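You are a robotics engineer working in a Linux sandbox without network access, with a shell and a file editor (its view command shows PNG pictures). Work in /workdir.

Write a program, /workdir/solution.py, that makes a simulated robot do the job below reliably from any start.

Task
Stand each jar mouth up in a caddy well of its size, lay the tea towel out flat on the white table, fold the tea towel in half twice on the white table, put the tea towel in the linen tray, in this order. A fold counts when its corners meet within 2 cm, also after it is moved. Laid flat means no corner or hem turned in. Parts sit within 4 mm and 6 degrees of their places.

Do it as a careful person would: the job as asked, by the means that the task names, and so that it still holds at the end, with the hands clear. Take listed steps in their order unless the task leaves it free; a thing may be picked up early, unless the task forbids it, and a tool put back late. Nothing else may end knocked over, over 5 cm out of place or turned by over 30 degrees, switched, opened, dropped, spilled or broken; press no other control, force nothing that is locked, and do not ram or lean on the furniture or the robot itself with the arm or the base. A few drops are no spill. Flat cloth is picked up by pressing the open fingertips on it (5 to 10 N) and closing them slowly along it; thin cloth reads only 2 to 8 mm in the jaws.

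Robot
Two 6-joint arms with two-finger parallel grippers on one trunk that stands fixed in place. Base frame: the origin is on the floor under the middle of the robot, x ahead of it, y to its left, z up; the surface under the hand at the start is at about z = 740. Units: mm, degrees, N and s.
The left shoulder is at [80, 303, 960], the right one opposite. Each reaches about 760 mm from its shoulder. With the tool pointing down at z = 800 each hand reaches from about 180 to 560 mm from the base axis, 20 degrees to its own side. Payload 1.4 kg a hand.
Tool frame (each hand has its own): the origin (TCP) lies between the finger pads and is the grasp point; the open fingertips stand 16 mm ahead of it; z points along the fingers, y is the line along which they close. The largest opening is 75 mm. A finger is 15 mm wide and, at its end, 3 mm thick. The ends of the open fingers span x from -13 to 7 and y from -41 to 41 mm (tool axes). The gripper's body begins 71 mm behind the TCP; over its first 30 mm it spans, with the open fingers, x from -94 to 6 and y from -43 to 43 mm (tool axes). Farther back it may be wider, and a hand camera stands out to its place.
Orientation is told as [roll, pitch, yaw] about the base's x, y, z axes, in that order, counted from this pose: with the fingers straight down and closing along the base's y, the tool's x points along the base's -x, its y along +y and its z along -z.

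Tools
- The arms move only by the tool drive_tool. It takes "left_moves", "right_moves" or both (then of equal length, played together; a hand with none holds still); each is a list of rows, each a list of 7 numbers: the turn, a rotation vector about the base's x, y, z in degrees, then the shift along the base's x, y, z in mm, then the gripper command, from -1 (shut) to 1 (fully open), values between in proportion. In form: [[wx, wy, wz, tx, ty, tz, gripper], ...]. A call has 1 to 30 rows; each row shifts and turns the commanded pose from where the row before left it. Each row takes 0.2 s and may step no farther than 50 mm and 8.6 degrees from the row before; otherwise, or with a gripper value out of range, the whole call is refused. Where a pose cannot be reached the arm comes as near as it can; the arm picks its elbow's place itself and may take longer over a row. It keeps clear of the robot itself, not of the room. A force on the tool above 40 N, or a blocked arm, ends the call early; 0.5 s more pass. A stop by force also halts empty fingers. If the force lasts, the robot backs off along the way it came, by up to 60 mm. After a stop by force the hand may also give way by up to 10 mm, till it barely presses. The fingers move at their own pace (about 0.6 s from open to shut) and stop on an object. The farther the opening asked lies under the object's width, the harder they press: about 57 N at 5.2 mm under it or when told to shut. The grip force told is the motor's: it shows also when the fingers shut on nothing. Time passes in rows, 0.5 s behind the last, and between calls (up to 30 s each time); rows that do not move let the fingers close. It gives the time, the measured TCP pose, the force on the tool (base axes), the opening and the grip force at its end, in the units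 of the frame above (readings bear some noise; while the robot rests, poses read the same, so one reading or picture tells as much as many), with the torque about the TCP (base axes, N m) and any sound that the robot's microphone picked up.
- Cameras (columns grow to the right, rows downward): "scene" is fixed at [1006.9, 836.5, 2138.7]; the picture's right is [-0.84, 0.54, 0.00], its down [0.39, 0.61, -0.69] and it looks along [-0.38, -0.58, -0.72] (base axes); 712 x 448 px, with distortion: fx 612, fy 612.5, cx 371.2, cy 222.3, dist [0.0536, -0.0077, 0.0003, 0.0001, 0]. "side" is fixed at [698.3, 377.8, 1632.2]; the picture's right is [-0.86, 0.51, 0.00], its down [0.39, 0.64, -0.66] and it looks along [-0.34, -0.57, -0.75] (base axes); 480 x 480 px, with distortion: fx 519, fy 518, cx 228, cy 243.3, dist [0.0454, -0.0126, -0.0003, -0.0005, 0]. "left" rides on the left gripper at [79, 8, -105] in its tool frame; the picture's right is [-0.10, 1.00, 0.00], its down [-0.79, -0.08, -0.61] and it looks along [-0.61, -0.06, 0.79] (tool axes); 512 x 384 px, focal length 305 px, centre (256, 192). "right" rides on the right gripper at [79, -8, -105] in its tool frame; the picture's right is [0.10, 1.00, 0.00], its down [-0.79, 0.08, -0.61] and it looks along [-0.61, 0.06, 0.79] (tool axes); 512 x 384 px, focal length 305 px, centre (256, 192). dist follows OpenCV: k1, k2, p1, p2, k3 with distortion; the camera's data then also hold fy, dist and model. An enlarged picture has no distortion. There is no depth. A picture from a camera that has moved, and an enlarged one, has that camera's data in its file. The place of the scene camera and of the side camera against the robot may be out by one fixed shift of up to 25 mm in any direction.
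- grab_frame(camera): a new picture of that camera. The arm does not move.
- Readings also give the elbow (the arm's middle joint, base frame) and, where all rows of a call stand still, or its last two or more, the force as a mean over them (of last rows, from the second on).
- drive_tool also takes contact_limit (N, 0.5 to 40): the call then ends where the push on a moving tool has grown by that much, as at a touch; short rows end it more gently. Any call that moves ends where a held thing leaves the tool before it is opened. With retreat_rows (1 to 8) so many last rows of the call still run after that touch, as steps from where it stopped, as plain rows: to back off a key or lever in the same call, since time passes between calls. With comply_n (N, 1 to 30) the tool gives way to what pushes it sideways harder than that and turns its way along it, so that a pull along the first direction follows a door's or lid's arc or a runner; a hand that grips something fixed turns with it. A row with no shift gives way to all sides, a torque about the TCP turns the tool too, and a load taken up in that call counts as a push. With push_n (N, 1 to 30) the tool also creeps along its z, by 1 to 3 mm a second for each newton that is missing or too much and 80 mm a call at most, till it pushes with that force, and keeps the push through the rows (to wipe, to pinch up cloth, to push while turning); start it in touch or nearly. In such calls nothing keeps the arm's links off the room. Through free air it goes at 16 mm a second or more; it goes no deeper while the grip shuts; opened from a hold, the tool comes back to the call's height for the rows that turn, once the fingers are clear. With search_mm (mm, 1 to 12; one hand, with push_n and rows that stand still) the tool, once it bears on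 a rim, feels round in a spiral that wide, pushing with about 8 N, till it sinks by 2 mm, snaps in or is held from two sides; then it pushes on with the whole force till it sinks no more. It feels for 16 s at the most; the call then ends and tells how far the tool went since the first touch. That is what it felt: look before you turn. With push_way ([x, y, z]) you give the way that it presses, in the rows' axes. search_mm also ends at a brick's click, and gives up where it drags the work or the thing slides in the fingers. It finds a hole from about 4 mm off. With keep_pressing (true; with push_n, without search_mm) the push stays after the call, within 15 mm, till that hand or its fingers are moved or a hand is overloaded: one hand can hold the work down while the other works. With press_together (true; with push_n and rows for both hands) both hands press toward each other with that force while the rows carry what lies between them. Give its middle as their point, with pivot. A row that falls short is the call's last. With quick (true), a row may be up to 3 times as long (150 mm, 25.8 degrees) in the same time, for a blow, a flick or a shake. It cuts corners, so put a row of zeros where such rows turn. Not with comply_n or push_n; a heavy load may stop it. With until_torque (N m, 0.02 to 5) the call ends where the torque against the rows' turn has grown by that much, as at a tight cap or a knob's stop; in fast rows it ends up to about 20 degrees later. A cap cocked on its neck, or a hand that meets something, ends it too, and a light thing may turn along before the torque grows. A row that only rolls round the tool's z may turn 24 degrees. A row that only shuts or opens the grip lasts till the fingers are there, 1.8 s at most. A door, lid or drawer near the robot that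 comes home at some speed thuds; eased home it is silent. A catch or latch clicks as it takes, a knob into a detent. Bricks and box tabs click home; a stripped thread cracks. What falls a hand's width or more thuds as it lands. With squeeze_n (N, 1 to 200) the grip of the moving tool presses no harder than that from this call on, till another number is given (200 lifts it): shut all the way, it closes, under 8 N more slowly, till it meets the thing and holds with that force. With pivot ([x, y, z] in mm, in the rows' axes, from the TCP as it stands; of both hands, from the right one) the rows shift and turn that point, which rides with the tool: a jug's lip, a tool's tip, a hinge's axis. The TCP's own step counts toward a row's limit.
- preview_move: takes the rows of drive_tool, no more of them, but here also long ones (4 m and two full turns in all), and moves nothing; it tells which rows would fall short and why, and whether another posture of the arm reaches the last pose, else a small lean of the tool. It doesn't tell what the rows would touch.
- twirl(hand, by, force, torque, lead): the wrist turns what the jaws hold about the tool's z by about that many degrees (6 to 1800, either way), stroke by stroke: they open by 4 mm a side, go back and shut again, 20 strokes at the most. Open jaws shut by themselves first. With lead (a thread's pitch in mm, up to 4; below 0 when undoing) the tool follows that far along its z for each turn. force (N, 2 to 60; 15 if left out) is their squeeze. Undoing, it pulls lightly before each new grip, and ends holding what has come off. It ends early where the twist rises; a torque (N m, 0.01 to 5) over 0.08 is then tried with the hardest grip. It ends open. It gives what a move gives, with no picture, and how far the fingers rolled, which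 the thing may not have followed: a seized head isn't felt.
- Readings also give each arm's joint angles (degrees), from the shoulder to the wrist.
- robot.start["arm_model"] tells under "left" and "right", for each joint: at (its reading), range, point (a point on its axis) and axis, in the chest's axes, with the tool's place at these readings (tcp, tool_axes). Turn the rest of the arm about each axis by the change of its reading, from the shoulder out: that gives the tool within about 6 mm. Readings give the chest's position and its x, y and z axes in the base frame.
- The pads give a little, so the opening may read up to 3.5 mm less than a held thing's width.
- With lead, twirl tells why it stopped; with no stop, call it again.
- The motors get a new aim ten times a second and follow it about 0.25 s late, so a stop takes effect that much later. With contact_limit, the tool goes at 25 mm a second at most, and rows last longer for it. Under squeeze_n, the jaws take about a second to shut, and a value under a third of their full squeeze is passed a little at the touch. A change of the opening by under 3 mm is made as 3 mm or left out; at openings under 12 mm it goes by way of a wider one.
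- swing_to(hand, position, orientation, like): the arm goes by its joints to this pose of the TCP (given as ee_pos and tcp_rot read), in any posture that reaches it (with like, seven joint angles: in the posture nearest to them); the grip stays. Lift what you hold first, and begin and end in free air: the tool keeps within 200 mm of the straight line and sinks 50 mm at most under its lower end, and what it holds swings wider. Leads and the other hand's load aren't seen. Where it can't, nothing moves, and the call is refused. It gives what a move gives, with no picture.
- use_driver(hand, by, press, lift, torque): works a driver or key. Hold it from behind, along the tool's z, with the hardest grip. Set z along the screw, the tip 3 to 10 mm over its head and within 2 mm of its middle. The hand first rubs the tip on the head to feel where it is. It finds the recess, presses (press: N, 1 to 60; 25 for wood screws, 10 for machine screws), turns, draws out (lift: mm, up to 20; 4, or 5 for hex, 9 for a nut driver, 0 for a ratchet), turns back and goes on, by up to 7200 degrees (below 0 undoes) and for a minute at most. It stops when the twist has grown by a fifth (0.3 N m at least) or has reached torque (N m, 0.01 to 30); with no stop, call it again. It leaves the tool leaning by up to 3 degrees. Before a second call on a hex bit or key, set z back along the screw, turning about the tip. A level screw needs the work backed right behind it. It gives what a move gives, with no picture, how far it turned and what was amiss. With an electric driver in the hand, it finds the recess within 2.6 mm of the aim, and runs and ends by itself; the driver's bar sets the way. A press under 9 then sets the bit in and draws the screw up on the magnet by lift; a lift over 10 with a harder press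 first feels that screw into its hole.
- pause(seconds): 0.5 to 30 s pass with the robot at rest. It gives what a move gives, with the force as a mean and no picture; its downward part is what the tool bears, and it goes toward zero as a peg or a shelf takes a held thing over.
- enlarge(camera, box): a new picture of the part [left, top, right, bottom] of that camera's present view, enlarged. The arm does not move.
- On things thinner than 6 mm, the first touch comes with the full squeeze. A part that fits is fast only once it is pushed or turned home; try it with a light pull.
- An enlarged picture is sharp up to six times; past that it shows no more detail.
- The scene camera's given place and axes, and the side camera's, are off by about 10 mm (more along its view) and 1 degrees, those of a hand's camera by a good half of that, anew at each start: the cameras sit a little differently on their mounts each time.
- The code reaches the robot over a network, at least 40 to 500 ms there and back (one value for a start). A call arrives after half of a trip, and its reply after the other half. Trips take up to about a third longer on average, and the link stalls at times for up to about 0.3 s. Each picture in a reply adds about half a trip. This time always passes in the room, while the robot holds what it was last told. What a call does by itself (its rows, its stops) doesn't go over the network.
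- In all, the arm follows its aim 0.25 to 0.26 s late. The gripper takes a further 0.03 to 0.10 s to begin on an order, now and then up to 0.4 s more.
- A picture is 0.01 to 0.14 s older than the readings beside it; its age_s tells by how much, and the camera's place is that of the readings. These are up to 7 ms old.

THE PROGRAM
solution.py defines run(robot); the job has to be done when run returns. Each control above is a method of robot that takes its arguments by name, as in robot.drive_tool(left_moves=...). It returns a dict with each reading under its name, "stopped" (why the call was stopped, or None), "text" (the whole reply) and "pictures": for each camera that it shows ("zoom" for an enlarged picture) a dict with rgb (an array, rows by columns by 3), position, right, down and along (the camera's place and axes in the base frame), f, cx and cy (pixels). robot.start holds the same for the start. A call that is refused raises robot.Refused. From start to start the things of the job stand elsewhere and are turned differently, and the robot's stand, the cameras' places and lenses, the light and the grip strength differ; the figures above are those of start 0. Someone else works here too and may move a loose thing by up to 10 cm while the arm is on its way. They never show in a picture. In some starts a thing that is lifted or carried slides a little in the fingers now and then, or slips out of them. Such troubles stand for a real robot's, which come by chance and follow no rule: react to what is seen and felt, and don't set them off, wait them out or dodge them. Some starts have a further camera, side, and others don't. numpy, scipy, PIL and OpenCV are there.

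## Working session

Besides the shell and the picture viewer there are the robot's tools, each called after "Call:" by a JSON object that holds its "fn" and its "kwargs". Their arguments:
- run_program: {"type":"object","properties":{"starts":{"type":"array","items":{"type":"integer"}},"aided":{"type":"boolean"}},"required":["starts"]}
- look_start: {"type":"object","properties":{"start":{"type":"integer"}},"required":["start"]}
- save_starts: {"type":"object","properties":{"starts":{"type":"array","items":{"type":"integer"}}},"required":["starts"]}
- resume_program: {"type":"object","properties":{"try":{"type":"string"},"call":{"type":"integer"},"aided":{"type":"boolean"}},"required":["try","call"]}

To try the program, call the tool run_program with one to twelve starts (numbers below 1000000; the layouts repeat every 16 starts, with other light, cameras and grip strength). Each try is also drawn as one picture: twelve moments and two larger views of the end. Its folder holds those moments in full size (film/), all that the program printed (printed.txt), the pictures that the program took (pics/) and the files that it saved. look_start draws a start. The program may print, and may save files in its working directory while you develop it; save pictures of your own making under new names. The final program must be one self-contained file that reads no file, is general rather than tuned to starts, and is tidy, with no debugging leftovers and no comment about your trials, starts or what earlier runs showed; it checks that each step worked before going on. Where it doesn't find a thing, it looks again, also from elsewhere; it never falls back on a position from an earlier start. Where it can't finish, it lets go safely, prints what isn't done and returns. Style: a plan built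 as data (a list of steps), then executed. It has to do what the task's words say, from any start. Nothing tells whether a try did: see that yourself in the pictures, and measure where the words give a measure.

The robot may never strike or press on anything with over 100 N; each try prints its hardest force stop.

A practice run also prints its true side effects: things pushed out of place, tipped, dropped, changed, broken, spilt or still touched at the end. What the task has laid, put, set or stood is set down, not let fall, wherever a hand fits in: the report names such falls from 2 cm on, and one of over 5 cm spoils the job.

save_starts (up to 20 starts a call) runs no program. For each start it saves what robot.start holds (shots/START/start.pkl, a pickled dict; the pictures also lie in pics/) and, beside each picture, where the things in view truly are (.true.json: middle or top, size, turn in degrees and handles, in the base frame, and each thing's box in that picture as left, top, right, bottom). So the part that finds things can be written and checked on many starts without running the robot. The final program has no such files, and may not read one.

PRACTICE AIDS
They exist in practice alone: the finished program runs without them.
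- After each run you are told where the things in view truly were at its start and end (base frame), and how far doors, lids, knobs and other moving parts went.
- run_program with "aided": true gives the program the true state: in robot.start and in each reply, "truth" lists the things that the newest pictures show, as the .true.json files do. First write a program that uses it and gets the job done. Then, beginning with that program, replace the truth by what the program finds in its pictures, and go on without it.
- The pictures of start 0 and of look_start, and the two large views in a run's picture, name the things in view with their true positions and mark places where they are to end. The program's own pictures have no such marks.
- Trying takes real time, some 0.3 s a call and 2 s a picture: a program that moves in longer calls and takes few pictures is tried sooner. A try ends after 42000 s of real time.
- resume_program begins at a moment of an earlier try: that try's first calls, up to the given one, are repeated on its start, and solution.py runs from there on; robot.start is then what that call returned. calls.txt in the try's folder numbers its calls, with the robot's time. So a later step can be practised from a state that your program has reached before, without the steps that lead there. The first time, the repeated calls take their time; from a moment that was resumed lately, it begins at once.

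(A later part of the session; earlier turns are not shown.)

View /workdir/view/a.png

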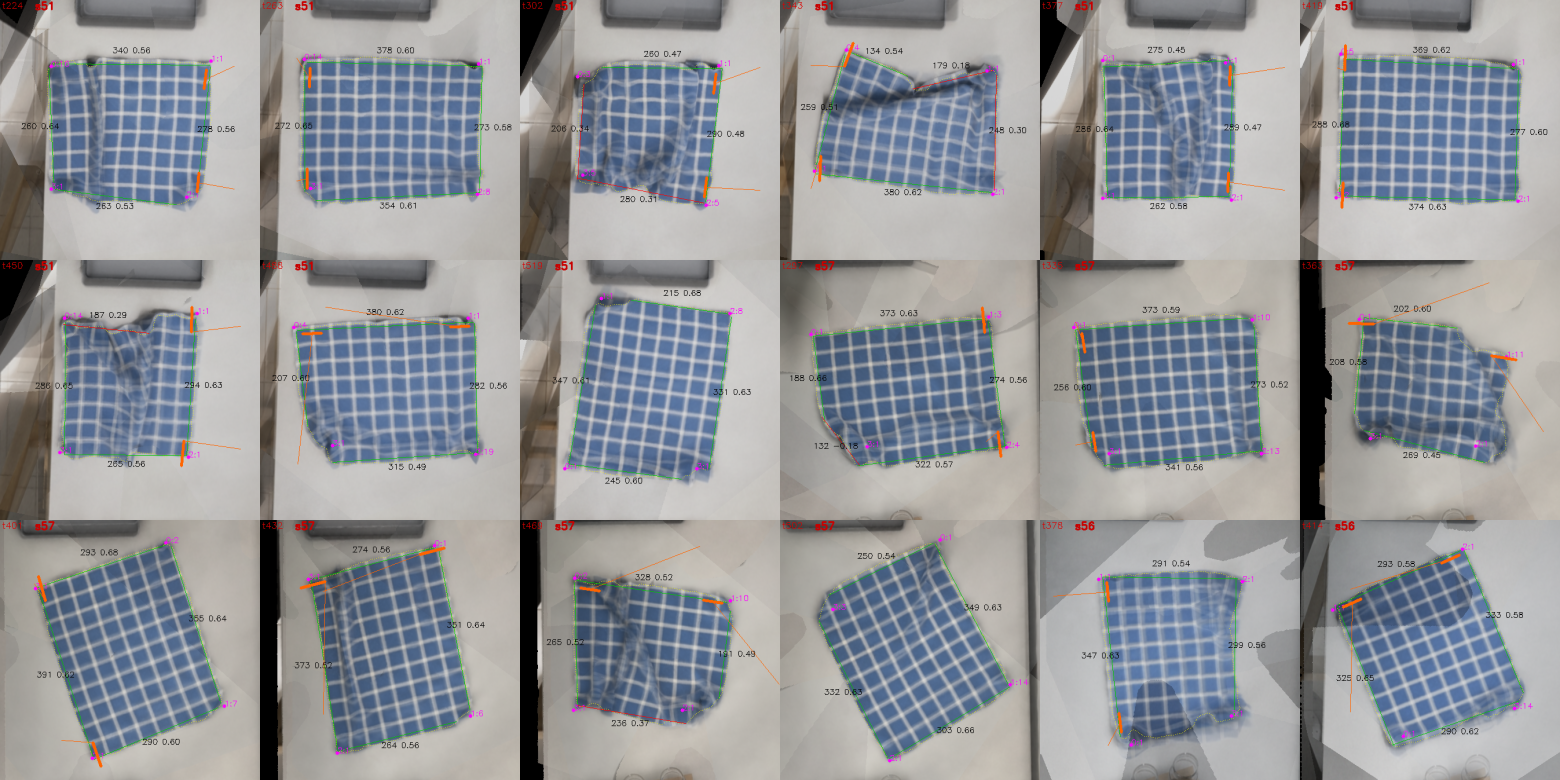

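```bash
cd /workdir; cat dev/kit3.py; cat dev/x_full.py; cat dev/harness.py; cat dev/truth.py | head -40
```

```text
def towel_truth(st,robot):
    t=robot.known['tea towel']; f=truth_map(st,robot)
    return np.array([f(c) for c in t['own_corners']])
def draw_towel(st,tw,name,true=None,haul=None):
    g=Grid(tw.middle,280,1.25); im=np.dstack([g.merge(tw.views,CLOTH_Z,lambda c:c[...,k]) for k in (2,1,0)])
    im=np.ascontiguousarray(np.clip(im*1.1,0,255).astype(np.uint8)); P=lambda p:tuple(g.to_cells(p).round().astype(int).tolist())
    for p in tw.outline: cv2.circle(im,P(p),0,(0,255,255),1)
    for a,b,al in [(h.start,h.end,h.alignment) for h in tw.hems()]:
        cv2.line(im,P(a),P(b),(0,200,0) if al>.4 else (0,0,255),1); cv2.putText(im,'%.0f %.2f'%(norm(b-a),al),P((a+b)/2-left_of(unit(b-a))*25-[40,0,0]),0,.45,(0,0,0),1)
    if true is not None:
        for k,c in enumerate(true): cv2.circle(im,P(c),3,(255,0,255),-1); cv2.putText(im,'%d:%.0f'%(k,c[2]-740),P(c),0,.45,(255,0,255),1)
    if haul:
        for p in haul.pulls.values(): u=heading(p.outward[0])*p.kind.opening/2; s=p.track[0]+p.kind.lead*heading(p.outward[0]); cv2.line(im,P(s-u),P(s+u),(0,100,255),3); cv2.line(im,P(p.track[0]),P(p.track[-1]),(0,100,255),1)
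    cv2.putText(im,name[:-4],(3,14),0,.5,(0,0,220),1); cv2.imwrite(name,im)
def kind_name(k): return next((n for n,v in globals().items() if isinstance(v,Pinch) and (v.opening,v.lead,v.drop,v.force)==(k.opening,k.lead,k.drop,k.force)),'?').replace('_PINCH','')
def show_haul(h):
    return '%s %s c%.1f gap%.0f turn%.0f '%(type(h).__name__,kind_name(h.pulls[h.arms[0]].kind),h.cost,min(h.mutual_gap,999),h.turn/DEG)+' '.join('%s %s>%s'%(p.arm.name[0],p.track[0,:2].astype(int),p.track[-1,:2].astype(int)) for p in h.pulls.values())
def restore(robot,path):
    import types
    m=types.ModuleType('sol'); sys.modules['sol']=m; m.__dict__.update({k:v for k,v in globals().items() if isinstance(v,type)})
    st,known=pickle.load(open(path,'rb')); st.rig.robot=robot; robot.known={**known,**robot.known}; return st
def take_over(robot,path):
    st=restore(robot,path)
    for a in st.arms: a.take(robot.start); a.opening=a.width; st.rig.resync(a)
    return st
FILM=[]; CORNERS=[]
def film(st,around,cams,label='',name='film1.png',cols=5):
    for c in cams:
        v=st.look(st.cameras[c.strip('!')]) if c.endswith('!') else st.look(st.cameras[c],around) if c in st.cameras else None
        im=np.zeros((234,312,3),np.uint8)
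        if v:
            x=v.rgb[0:255,86:426] if c.endswith('!') else v.rgb; k=min(312/x.shape[1],234/x.shape[0]); x=cv2.resize(x,None,fx=k,fy=k,interpolation=cv2.INTER_AREA)[:234,:312]; im[:x.shape[0],:x.shape[1]]=x[...,::-1]
        cv2.putText(im,f'{label} {c}',(3,14),0,.5,(0,0,220),1); FILM.append(im)
    r=FILM+[0*FILM[0]]*(-len(FILM)%cols); cv2.imwrite(name,np.vstack([np.hstack(r[i:i+cols]) for i in range(0,len(r),cols)]))
def local(c,way): return ((c-c.mean(0))@np.array([way,left_of(way),UP]).T).round().astype(int).tolist()
def gaps(c):
    d=norm(c[:,None]-c); return [int(round(d[i,j])) for i,j in ((0,1),(3,2),(0,3),(1,2),(0,2),(1,3))]
def state(st):
    if not SPY.truth: return ()
    c=towel_truth(st,SPY); return (c-[0,0,740]).round().astype(int).tolist(),gaps(c)
def grips(h): return [(a.name[0],a.width,round(a.grip_force)) for a in h.arms]
def variant():
    n=int(open('/tmp/variant').read()); open('/tmp/variant','w').write(str(n+1)); say('VARIANT',n); return n
def watch_work(st,filming=True):
    """logging around the real code"""
    def seen(tw,*a,**k):
        tw.tag='t%03d'%SPY.n; c=towel_truth(st,SPY) if SPY.truth else None; draw_towel(st,tw,tw.tag+'.png',c); st.last_towel=tw
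        r=tw.tag,'area %.2f seen %.2f rag %.0f'%(tw.area/TOWEL_AREA,tw.share_seen,tw.raggedness),'sides',side_lengths(tw.corners).round()
        if SPY.truth: r+=('true',gaps(c),(c[:,2]-740).round(),'err',norm(tw.corners[:,None,:2]-c[:,:2]).min(0).round(),SPY.known['tea towel'].get('lies_open'))
        save(st,tw.tag)
        return r
    trace('see_towel',seen)
    def sighted(s,h,arm):
        mark=h.pulls[arm].mark; t=''
        if not mark: return ...
        if SPY.truth: c=towel_truth(st,SPY); t=((c[np.argsort(norm(c-mark.corner))[:2]]-mark.corner)@mark.hems.T).round().tolist()
        return arm.name,(mark.hems@s).round(1),'true corners',t
    trace('sight',sighted,Haul)
    def shot(h,label,cams):
        if filming and not isinstance(h,(Slide,Nudge)) and (filming!='folds' or h.pulls[h.arms[0]].kind.strictness>3): film(st,surroundings(at_height(np.mean([p.track[-1] for p in h.pulls.values()],0),TABLE_Z),190),cams,label)
    miss=lambda h,arms,k:[(a.tip-a.tip_at(h.posture(a,k))).round().astype(int).tolist() for a in arms]
    trace('pinch',lambda r,h,arms:(shot(h,'shut',[arms[0].name+'!']),miss(h,arms,1),grips(h),*state(st))[1:],Haul)
    trace('clamp',lambda r,h,*a:(grips(h),*state(st)),Haul)
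    trace('gather',lambda r,h,arms,k:...,Haul)
    trace('carry',lambda r,h:(miss(h,h.arms,-2),grips(h),*state(st)),Haul)
    def wrap_run(C):
        old=C.run
        def run(h,towel):
            say('HAUL',show_haul(h))
            if getattr(towel,'tag',0) and C is not Hooking: draw_towel(st,towel,towel.tag+'.png',towel_truth(st,SPY) if SPY.truth else None,h)
            try: old(h,towel)
            except Trouble as e: say('haul TROUBLE',e); raise
            shot(h,'free',[h.arms[0].name+'!'] if C is Hooking else ['scene'])
            if SPY.truth:
                way=unit(at_height(h.pulls[h.arms[-1]].sweep,0.)+1e-6); c=towel_truth(st,SPY); say('done',*state(st),grips(h) if C is Hooking else '',('local',local(c,way)) if np.ptp(c,axis=0).max()<80 else '')
        C.run=run
    for C in (Haul,Slide,Nudge,Towing,Hooking,Doubling): wrap_run(C)
    def drawn(K,top,label):
        p,H=K.patch.corner,K.patch.hems; Z=1.5; N=int(101*Z); v=K.view
        im=np.ascontiguousarray(sample(v.rgb,v.project(p+square(np.arange(N)/Z-30)@H),0)[...,::-1]); P=lambda q:tuple(((K.patch.own(q)+30)*Z).round().astype(int).tolist())
        M=np.zeros((N,N),np.uint8); q=((K.patch.own(K.points)+30)*Z).round().astype(int).clip(0,N-1); M[q[:,1],q[:,0]]=1
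        cv2.drawContours(im,cv2.findContours(M,cv2.RETR_EXTERNAL,cv2.CHAIN_APPROX_NONE)[0],-1,(0,255,255),1)
        for h in top.hems: cv2.line(im,P(top.corner),P(top.corner+25*h),(0,0,255),1)
        t=''
        if SPY.truth:
            c=towel_truth(st,SPY); near=[k for k in np.argsort(c[:,2]) if norm(c[k]-p)<70]
            for k in near: cv2.circle(im,P(c[k]),2,(255,0,255),-1)
            t=' '.join('c%d%s'%(k,K.patch.own(c[k]).round().astype(int).tolist()) for k in near)
        cv2.putText(im,'%d %s'%(SPY.n,label),(2,11),0,.4,(0,0,220),1); CORNERS.append(im)
        r=CORNERS+[0*im]*(-len(CORNERS)%10); cv2.imwrite('corners.png',np.vstack([np.hstack(r[i:i+10]) for i in range(0,len(r),10)]))
        return '%s at %s top %s true %s'%(label,p[:2].round(),K.patch.own(top.corner).round(),t)
    trace('single_layer',lambda r,K:drawn(K,r[0],'f%.1f'%r[1]),Corner)
    gen=Corner.ledges; Corner.ledges=lambda K:list(gen(K))
    trace('ledges',lambda r,K:drawn(K,r[0].top,'%.0f@%d %.0f@%d'%(r[0].width,r[0].place,r[1].width,r[1].place)),Corner)
    trace('send',lambda r,*a,**k:r and r[:150] or ...,Rig)
TIME_CAP=3000
class Enough(Exception): pass
def instrument(robot,st):
    if robot.truth: trace_jars(robot,st)
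    watch_work(st,'folds')
    old=TowelWork.haul
    def haul(self,choices):
        if time.time()-SPY.t0>TIME_CAP: raise Enough()
        return old(self,choices)
    TowelWork.haul=haul
    trace('better_places',lambda r,*a:[(round(c),m[:2].round(),round(bearing(ax[:,0])/DEG)) for c,m,ax in r] or ...)
    trace('has_moved',lambda r,*a:r or ...,Towel)
    trace('align',lambda r,*a:[round(l.width) for l in r],TowelWork)
def experiment(robot):
    plain=make_plan
    def traced_plan(st):
        instrument(robot,st); plan=plain(st)
        for k,step in enumerate(plan):
            def action(f=step.action,step=step,k=k):
                say('STEP',step.aim)
                try: f()
                except Trouble as e: say('STEP FAILED',e); raise
                except Enough: raise
                except Exception: print(traceback.format_exc()); raise
                save(st,'step%d'%k)
            step.action=action
        return plan
    globals()['make_plan']=traced_plan
    try: real_run(robot)
    except Enough: say('ENOUGH')
import sys,os,time,pickle,traceback,resource
np.set_printoptions(precision=2,suppress=True,linewidth=200)
class Spy:
    def __init__(s,robot):
        s.robot=robot; s.start=robot.start; s.Refused=robot.Refused; s.t0=time.time(); s.n=0; s.time=0; s.truth=robot.start.get('truth'); s.known={t['name']:t for t in s.truth or []}
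        s.f=open('log.pk','wb'); s.note('start',{},robot.start)
    def note(s,name,k,r):
        r=dict(r); r['pictures']={c:dict(p,rgb=cv2.imencode('.png',p['rgb'],[cv2.IMWRITE_PNG_COMPRESSION,1])[1]) for c,p in r.get('pictures',{}).items()}
        pickle.dump((name,k,r),s.f); s.f.flush()
    def __getattr__(s,name):
        def call(**k):
            r=getattr(s.robot,name)(**k); s.n+=1; s.time=r.get('time',s.time); s.truth=r.get('truth') or s.truth; s.last=r; s.known.update({t['name']:t for t in s.truth or []})
            s.note(name,k,r); return r
        return call
    def thing(s,n): return [t for t in s.truth or [] if n in t['name']]
def say(*a):
    print('[%d %.0fs r%.0f c%.0f]'%(SPY.n,SPY.time,time.time()-SPY.t0,time.process_time()),*a,flush=True)
def startno(): return int(os.getcwd().split('start')[-1].split('_')[0])
def trace(name,show=lambda r,*a,**k:r,owner=None):
    f=getattr(owner,name) if owner else globals()[name]
    def g(*a,**k):
        try: r=f(*a,**k)
        except Trouble as e: say(name,'TROUBLE',e); raise
        t=show(r,*a,**k)
        if t is not ...: say(name,t)
        return r
    if owner: setattr(owner,name,g)
    else: globals()[name]=g
real_run=globals().get('run')
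def run(robot):
    global SPY
    SPY=Spy(robot); sys.stdout=open('out.txt','w')
    try: experiment(SPY)
    except Exception: print(traceback.format_exc())
    say('END maxrss',resource.getrusage(resource.RUSAGE_SELF).ru_maxrss//1024)
def dump(obj,name):
    import types
    m=types.ModuleType('sol'); sys.modules['sol']=m
    for k,v in list(globals().items()):
        if isinstance(v,type) and v.__module__ in('<run_path>','__main__','sol'): v.__module__='sol'; setattr(m,k,v)
    pickle.dump(obj,open(name,'wb'))
def save(st,name):
    r=st.rig.robot; st.rig.robot=None; t=st.__dict__.pop('last_towel',None); dump((st,SPY.known),name+'.pk'); st.rig.robot=r; st.last_towel=t; say('SAVED',name,'after call',SPY.n)
import json,pickle
def things(i):
    seen={}
    for c in ['scene','side','right','left']:
        try: L=json.load(open(f'/workdir/shots/{i}/pics/000_{c}.true.json'))['things']
        except FileNotFoundError: continue
        for t in L:
            t.pop('box',None)
            seen[json.dumps(t)]=t
    return list(seen.values())
if __name__=='__main__':
  for i in range(16):
    d=pickle.load(open(f'shots/{i}/start.pkl','rb'))
    print('==',i,d['right_ee_pos'],d['left_ee_pos'],d['pictures']['scene']['position'], d['pictures']['side']['position'])
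    for t in things(i):
        if 'centre' not in t: print('  ??',t)
        elif 'jar' in t['name'] and 'caddy' not in t['name']: print('  ',t['name'][:5],t['centre'],t['size'][1:],t['tilt'],end=';')
        elif 'towel' in t['name']: print('\n   towel',t['centre'],t['own_corners'],t['top_z'],t['lies_open'])
        else: print('  ',*list(t.values())[:4])
```

```bash
cd /workdir; python3 - <<'E'
import cv2,numpy as np
ims=[cv2.imread(f'runs/091_start{s}/corners.png') for s in (49,51,54,57)]
print([i.shape for i in ims])
cv2.imwrite('view/a.png',np.vstack([ims[0],ims[1]]))
cv2.imwrite('view/b.png',np.vstack([ims[2],ims[3]]))
E
grep -n "single_layer\|ledges\|HAUL\|see_towel\|done" runs/091_start54/out.txt | cut -c1-260 | head -70
```

```text
[(302, 1510, 3), (604, 1510, 3), (453, 1510, 3), (453, 1510, 3)]
28:[179 325s r435 c14] see_towel ('t179', 'area 0.20 seen 1.00 rag 51', 'sides', array([187., 240., 108., 176.]), 'true', [146, 198, 143, 97, 65, 287], array([ 1., 25., 40.,  1.]), 'err', array([76., 46., 68., 30.]), 0.24)
29:[179 325s r440 c19] HAUL Haul TOP_LAYER c2.3 gap39 turn3 r [ 500 -159]>[ 645 -182] l [478  30]>[570 244]
32:[198 387s r713 c21] done [[392, -69, 12], [562, -133, 3], [441, -32, 1], [538, 207, 2]] [182, 258, 313, 157, 63, 341]  
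34:[204 396s r725 c22] see_towel ('t204', 'area 0.43 seen 1.00 rag 118', 'sides', array([238., 311., 238., 311.]), 'true', [182, 258, 313, 157, 63, 341], array([12.,  3.,  1.,  2.]), 'err', array([ 6., 66., 60.,  3.]), 0.48)
35:[204 396s r731 c27] HAUL Haul TOP_LAYER c6.1 gap79 turn29 l [539 167]>[257 138] r [424 -43]>[ 257 -126]
41:[232 474s r1011 c28] done [[225, -139, 8], [606, -138, 5], [594, 176, 1], [227, 152, 1]] [381, 368, 290, 314, 485, 477]  
43:[238 483s r1023 c30] see_towel ('t238', 'area 0.93 seen 1.00 rag 11', 'sides', array([290., 383., 312., 363.]), 'true', [381, 368, 290, 314, 485, 477], array([8., 5., 1., 1.]), 'err', array([5., 7., 1., 6.]), 0.95)
44:[241 491s r1029 c30] single_layer f5.7 at [ 224. -138.] top [ 2. -2.] true c0[0, -1]
45:[243 495s r1032 c30] single_layer f5.1 at [ 606. -138.] top [-4. -3.] true c1[0, 0]
46:[246 504s r1040 c30] single_layer f6.4 at [227. 147.] top [-6. -1.] true c3[-4, -1]
47:[248 508s r1044 c30] single_layer f0.2 at [593. 175.] top [1. 1.] true c2[-1, -1]
48:[248 508s r1075 c46] HAUL Haul CORNER c3.7 gap105 turn-4 r [ 595 -106]>[ 629 -126] l [580 137]>[629 138]
53:[274 596s r1327 c47] done [[258, -125, 6], [645, -149, 7], [665, 157, 1], [275, 189, 2]] [388, 390, 314, 306, 495, 501]  
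55:[280 606s r1339 c49] see_towel ('t280', 'area 1.00 seen 1.00 rag 9', 'sides', array([392., 305., 379., 317.]), 'true', [388, 390, 314, 306, 495, 501], array([6., 7., 1., 2.]), 'err', array([3., 6., 4., 8.]), 0.99)
56:[283 614s r1345 c49] single_layer f4.7 at [ 644. -148.] top [-3. -3.] true c1[-1, -1]
57:[285 618s r1348 c49] single_layer f4.3 at [ 257. -122.] top [-2. -3.] true c0[1, -3]
58:[289 631s r1358 c49] single_layer f2.1 at [664. 157.] top [-1. -1.] true c2[-1, 0]
59:[291 634s r1361 c49] single_layer f0.8 at [277. 185.] top [1. 1.] true c3[-4, -2]
62:[291 634s r1370 c58] HAUL Haul MIDDLE c1.0 gap58 turn3 r [ 456 -120]>[ 553 -138] l [471 154]>[553 152]
67:[313 700s r1553 c59] done [[373, -147, 7], [379, -150, 1], [376, 165, 1], [371, 167, 4]] [9, 6, 314, 315, 312, 317]  
69:[319 708s r1564 c61] see_towel ('t319', 'area 0.51 seen 1.00 rag 13', 'sides', array([314., 191., 320., 196.]), 'true', [9, 6, 314, 315, 312, 317], array([7., 1., 1., 4.]), 'err', array([6., 2., 1., 5.]), 0.51)
72:[322 718s r1571 c61] ledges -0@12 1@16 at [370. 163.] top [2. 0.] true c2[6, -2] c3[1, -4]
73:[325 729s r1580 c61] ledges -0@12 -0@12 at [ 372. -153.] top [-3. -3.] true c1[7, 3] c0[1, 6]
76:[325 729s r1589 c69] HAUL Slide RESTING_TOUCH c4.7 gap31 turn98 l [546  79]>[428 113] r [401 -63]>[595 -17]
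77:[335 769s r1699 c70] done [[664, -51, 10], [666, -51, 1], [359, -33, 2], [358, -40, 4]] [9, 7, 307, 307, 305, 309]  
79:[341 779s r1712 c71] see_towel ('t341', 'area 0.45 seen 1.00 rag 18', 'sides', array([301., 170., 298., 188.]), 'true', [9, 7, 307, 307, 305, 309], array([10.,  1.,  2.,  4.]), 'err', array([4., 6., 4., 3.]), 0.48)
80:[344 787s r1718 c71] ledges -0@12 -0@12 at [357. -45.] top [-1. -1.] true c2[11, 2] c3[5, 0]
81:[346 790s r1721 c71] ledges 37@24 -0@12 at [662. -58.] top [34. -1.] true c1[7, -4] c0[7, -2]
82:[346 790s r1721 c71] HAUL Nudge NUDGE c31.0 gap999 turn0 r [639 -31]>[639 -31]
84:[354 806s r1762 c72] done [[660, -60, 10], [667, -53, 1], [359, -33, 2], [358, -40, 4]] [13, 7, 304, 308, 302, 310]  
86:[360 814s r1773 c74] see_towel ('t360', 'area 0.44 seen 1.00 rag 15', 'sides', array([302., 164., 305., 191.]), 'true', [13, 7, 304, 308, 302, 310], array([10.,  1.,  2.,  4.]), 'err', array([7., 8., 5., 1.]), 0.48)
87:[363 822s r1779 c74] ledges -0@12 2@16 at [357. -42.] top [-1.  0.] true c2[9, 3] c3[3, 1]
88:[365 826s r1783 c74] ledges 32@12 -0@12 at [655. -70.] top [33. -2.] true c1[17, -12] c0[10, -5]
89:[365 826s r1783 c74] HAUL Nudge NUDGE c31.1 gap999 turn0 r [645 -42]>[645 -42]
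91:[373 843s r1826 c75] done [[660, -65, 9], [667, -53, 1], [358, -34, 2], [357, -40, 4]] [16, 7, 304, 309, 303, 311]  
93:[379 853s r1838 c76] see_towel ('t379', 'area 0.44 seen 1.00 rag 11', 'sides', array([302., 162., 312., 187.]), 'true', [16, 7, 304, 309, 303, 311], array([9., 1., 2., 4.]), 'err', array([ 4., 11.,  3.,  3.]), 0.48)
94:[382 864s r1846 c77] ledges -0@12 1@16 at [355. -42.] top [-2. -0.] true c2[9, 3] c3[3, 2]
95:[384 867s r1849 c77] ledges 32@16 1@12 at [657. -72.] top [31. -3.] true c1[19, -9] c0[7, -2]
96:[384 867s r1849 c77] HAUL Nudge NUDGE c31.0 gap999 turn0 r [645 -45]>[645 -45]
98:[392 884s r1895 c78] done [[660, -76, 13], [667, -63, 1], [359, -33, 2], [358, -39, 4]] [19, 6, 305, 309, 304, 311]  
100:[398 892s r1905 c79] see_towel ('t398', 'area 0.45 seen 1.00 rag 18', 'sides', array([300., 177., 306., 184.]), 'true', [19, 6, 305, 309, 304, 311], array([13.,  1.,  2.,  4.]), 'err', array([ 9., 10.,  2.,  4.]), 0.48)
101:[401 901s r1911 c79] ledges -0@12 1@12 at [357. -37.] top [-1.  0.] true c2[3, 2] c3[-2, 0]
102:[403 904s r1914 c80] ledges 30@12 1@12 at [662. -77.] top [30. -2.] true c1[14, -4] c0[1, 2]
106:[406 913s r1928 c86] HAUL Haul TOP_LAYER c9.5 gap51 turn-84 l [393 -28]>[257 138] r [624 -54]>[ 257 -126]
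109:[432 1008s r2455 c88] done [[230, -144, 4], [465, 62, 5], [234, 144, 1], [228, 154, 1]] [312, 12, 297, 245, 287, 254]  
111:[438 1018s r2466 c89] see_towel ('t438', 'area 0.43 seen 1.00 rag 45', 'sides', array([182., 281., 212., 287.]), 'true', [312, 12, 297, 245, 287, 254], array([4., 5., 1., 1.]), 'err', array([  9., 106.,   8.,  19.]), 0.47)
112:[438 1018s r2472 c94] HAUL Haul TOP_LAYER c2.8 gap116 turn36 r [ 260 -118]>[ 645 -182] l [379 130]>[570 244]
118:[467 1106s r2761 c95] done [[645, -187, 1], [341, -85, 1], [404, 224, 1], [484, 75, 5]] [321, 169, 308, 316, 476, 215]  
120:[473 1116s r2773 c97] see_towel ('t473', 'area 0.68 seen 1.00 rag 23', 'sides', array([317., 311., 223., 315.]), 'true', [321, 169, 308, 316, 476, 215], array([1., 1., 1., 5.]), 'err', array([ 39.,   2.,   1., 160.]), 0.7)
121:[476 1127s r2782 c97] single_layer f21.6 at [ 661. -192.] top [4. 1.] true c0[2, 16]
122:[478 1130s r2785 c97] single_layer f3.9 at [340. -88.] top [ 1. -3.] true c1[0, 4]
123:[481 1138s r2793 c97] single_layer f21.4 at [624. 156.] top [-6. -3.] true 
124:[483 1142s r2796 c98] single_layer f0.3 at [404. 224.] top [1. 2.] true c2[0, 0]
125:[483 1142s r2806 c106] HAUL Haul CORNER c6.1 gap105 turn12 l [410 185]>[257 138] r [360 -59]>[ 257 -126]
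130:[500 1196s r2980 c107] done [[585, -194, 1], [244, -141, 1], [242, 156, 18], [626, 120, 1]] [346, 385, 316, 298, 490, 463]  
132:[506 1205s r2992 c108] see_towel ('t506', 'area 0.92 seen 1.00 rag 14', 'sides', array([362., 319., 373., 292.]), 'true', [346, 385, 316, 298, 490, 463], array([ 1.,  1., 18.,  1.]), 'err', array([ 5., 17., 10.,  7.]), 0.93)
133:[509 1216s r3001 c109] single_layer f4.0 at [ 583. -201.] top [-1.  4.] true c0[7, -1]
134:[511 1220s r3005 c109] single_layer f7.1 at [ 239. -145.] top [-8.  4.] true c1[5, 3]
135:[514 1228s r3012 c109] single_layer f2.3 at [622. 116.] top [-1. -2.] true c3[-3, -4]
136:[516 1231s r3015 c109] single_layer f9.3 at [247. 156.] top [-8. -4.] true c2[0, -5]
```

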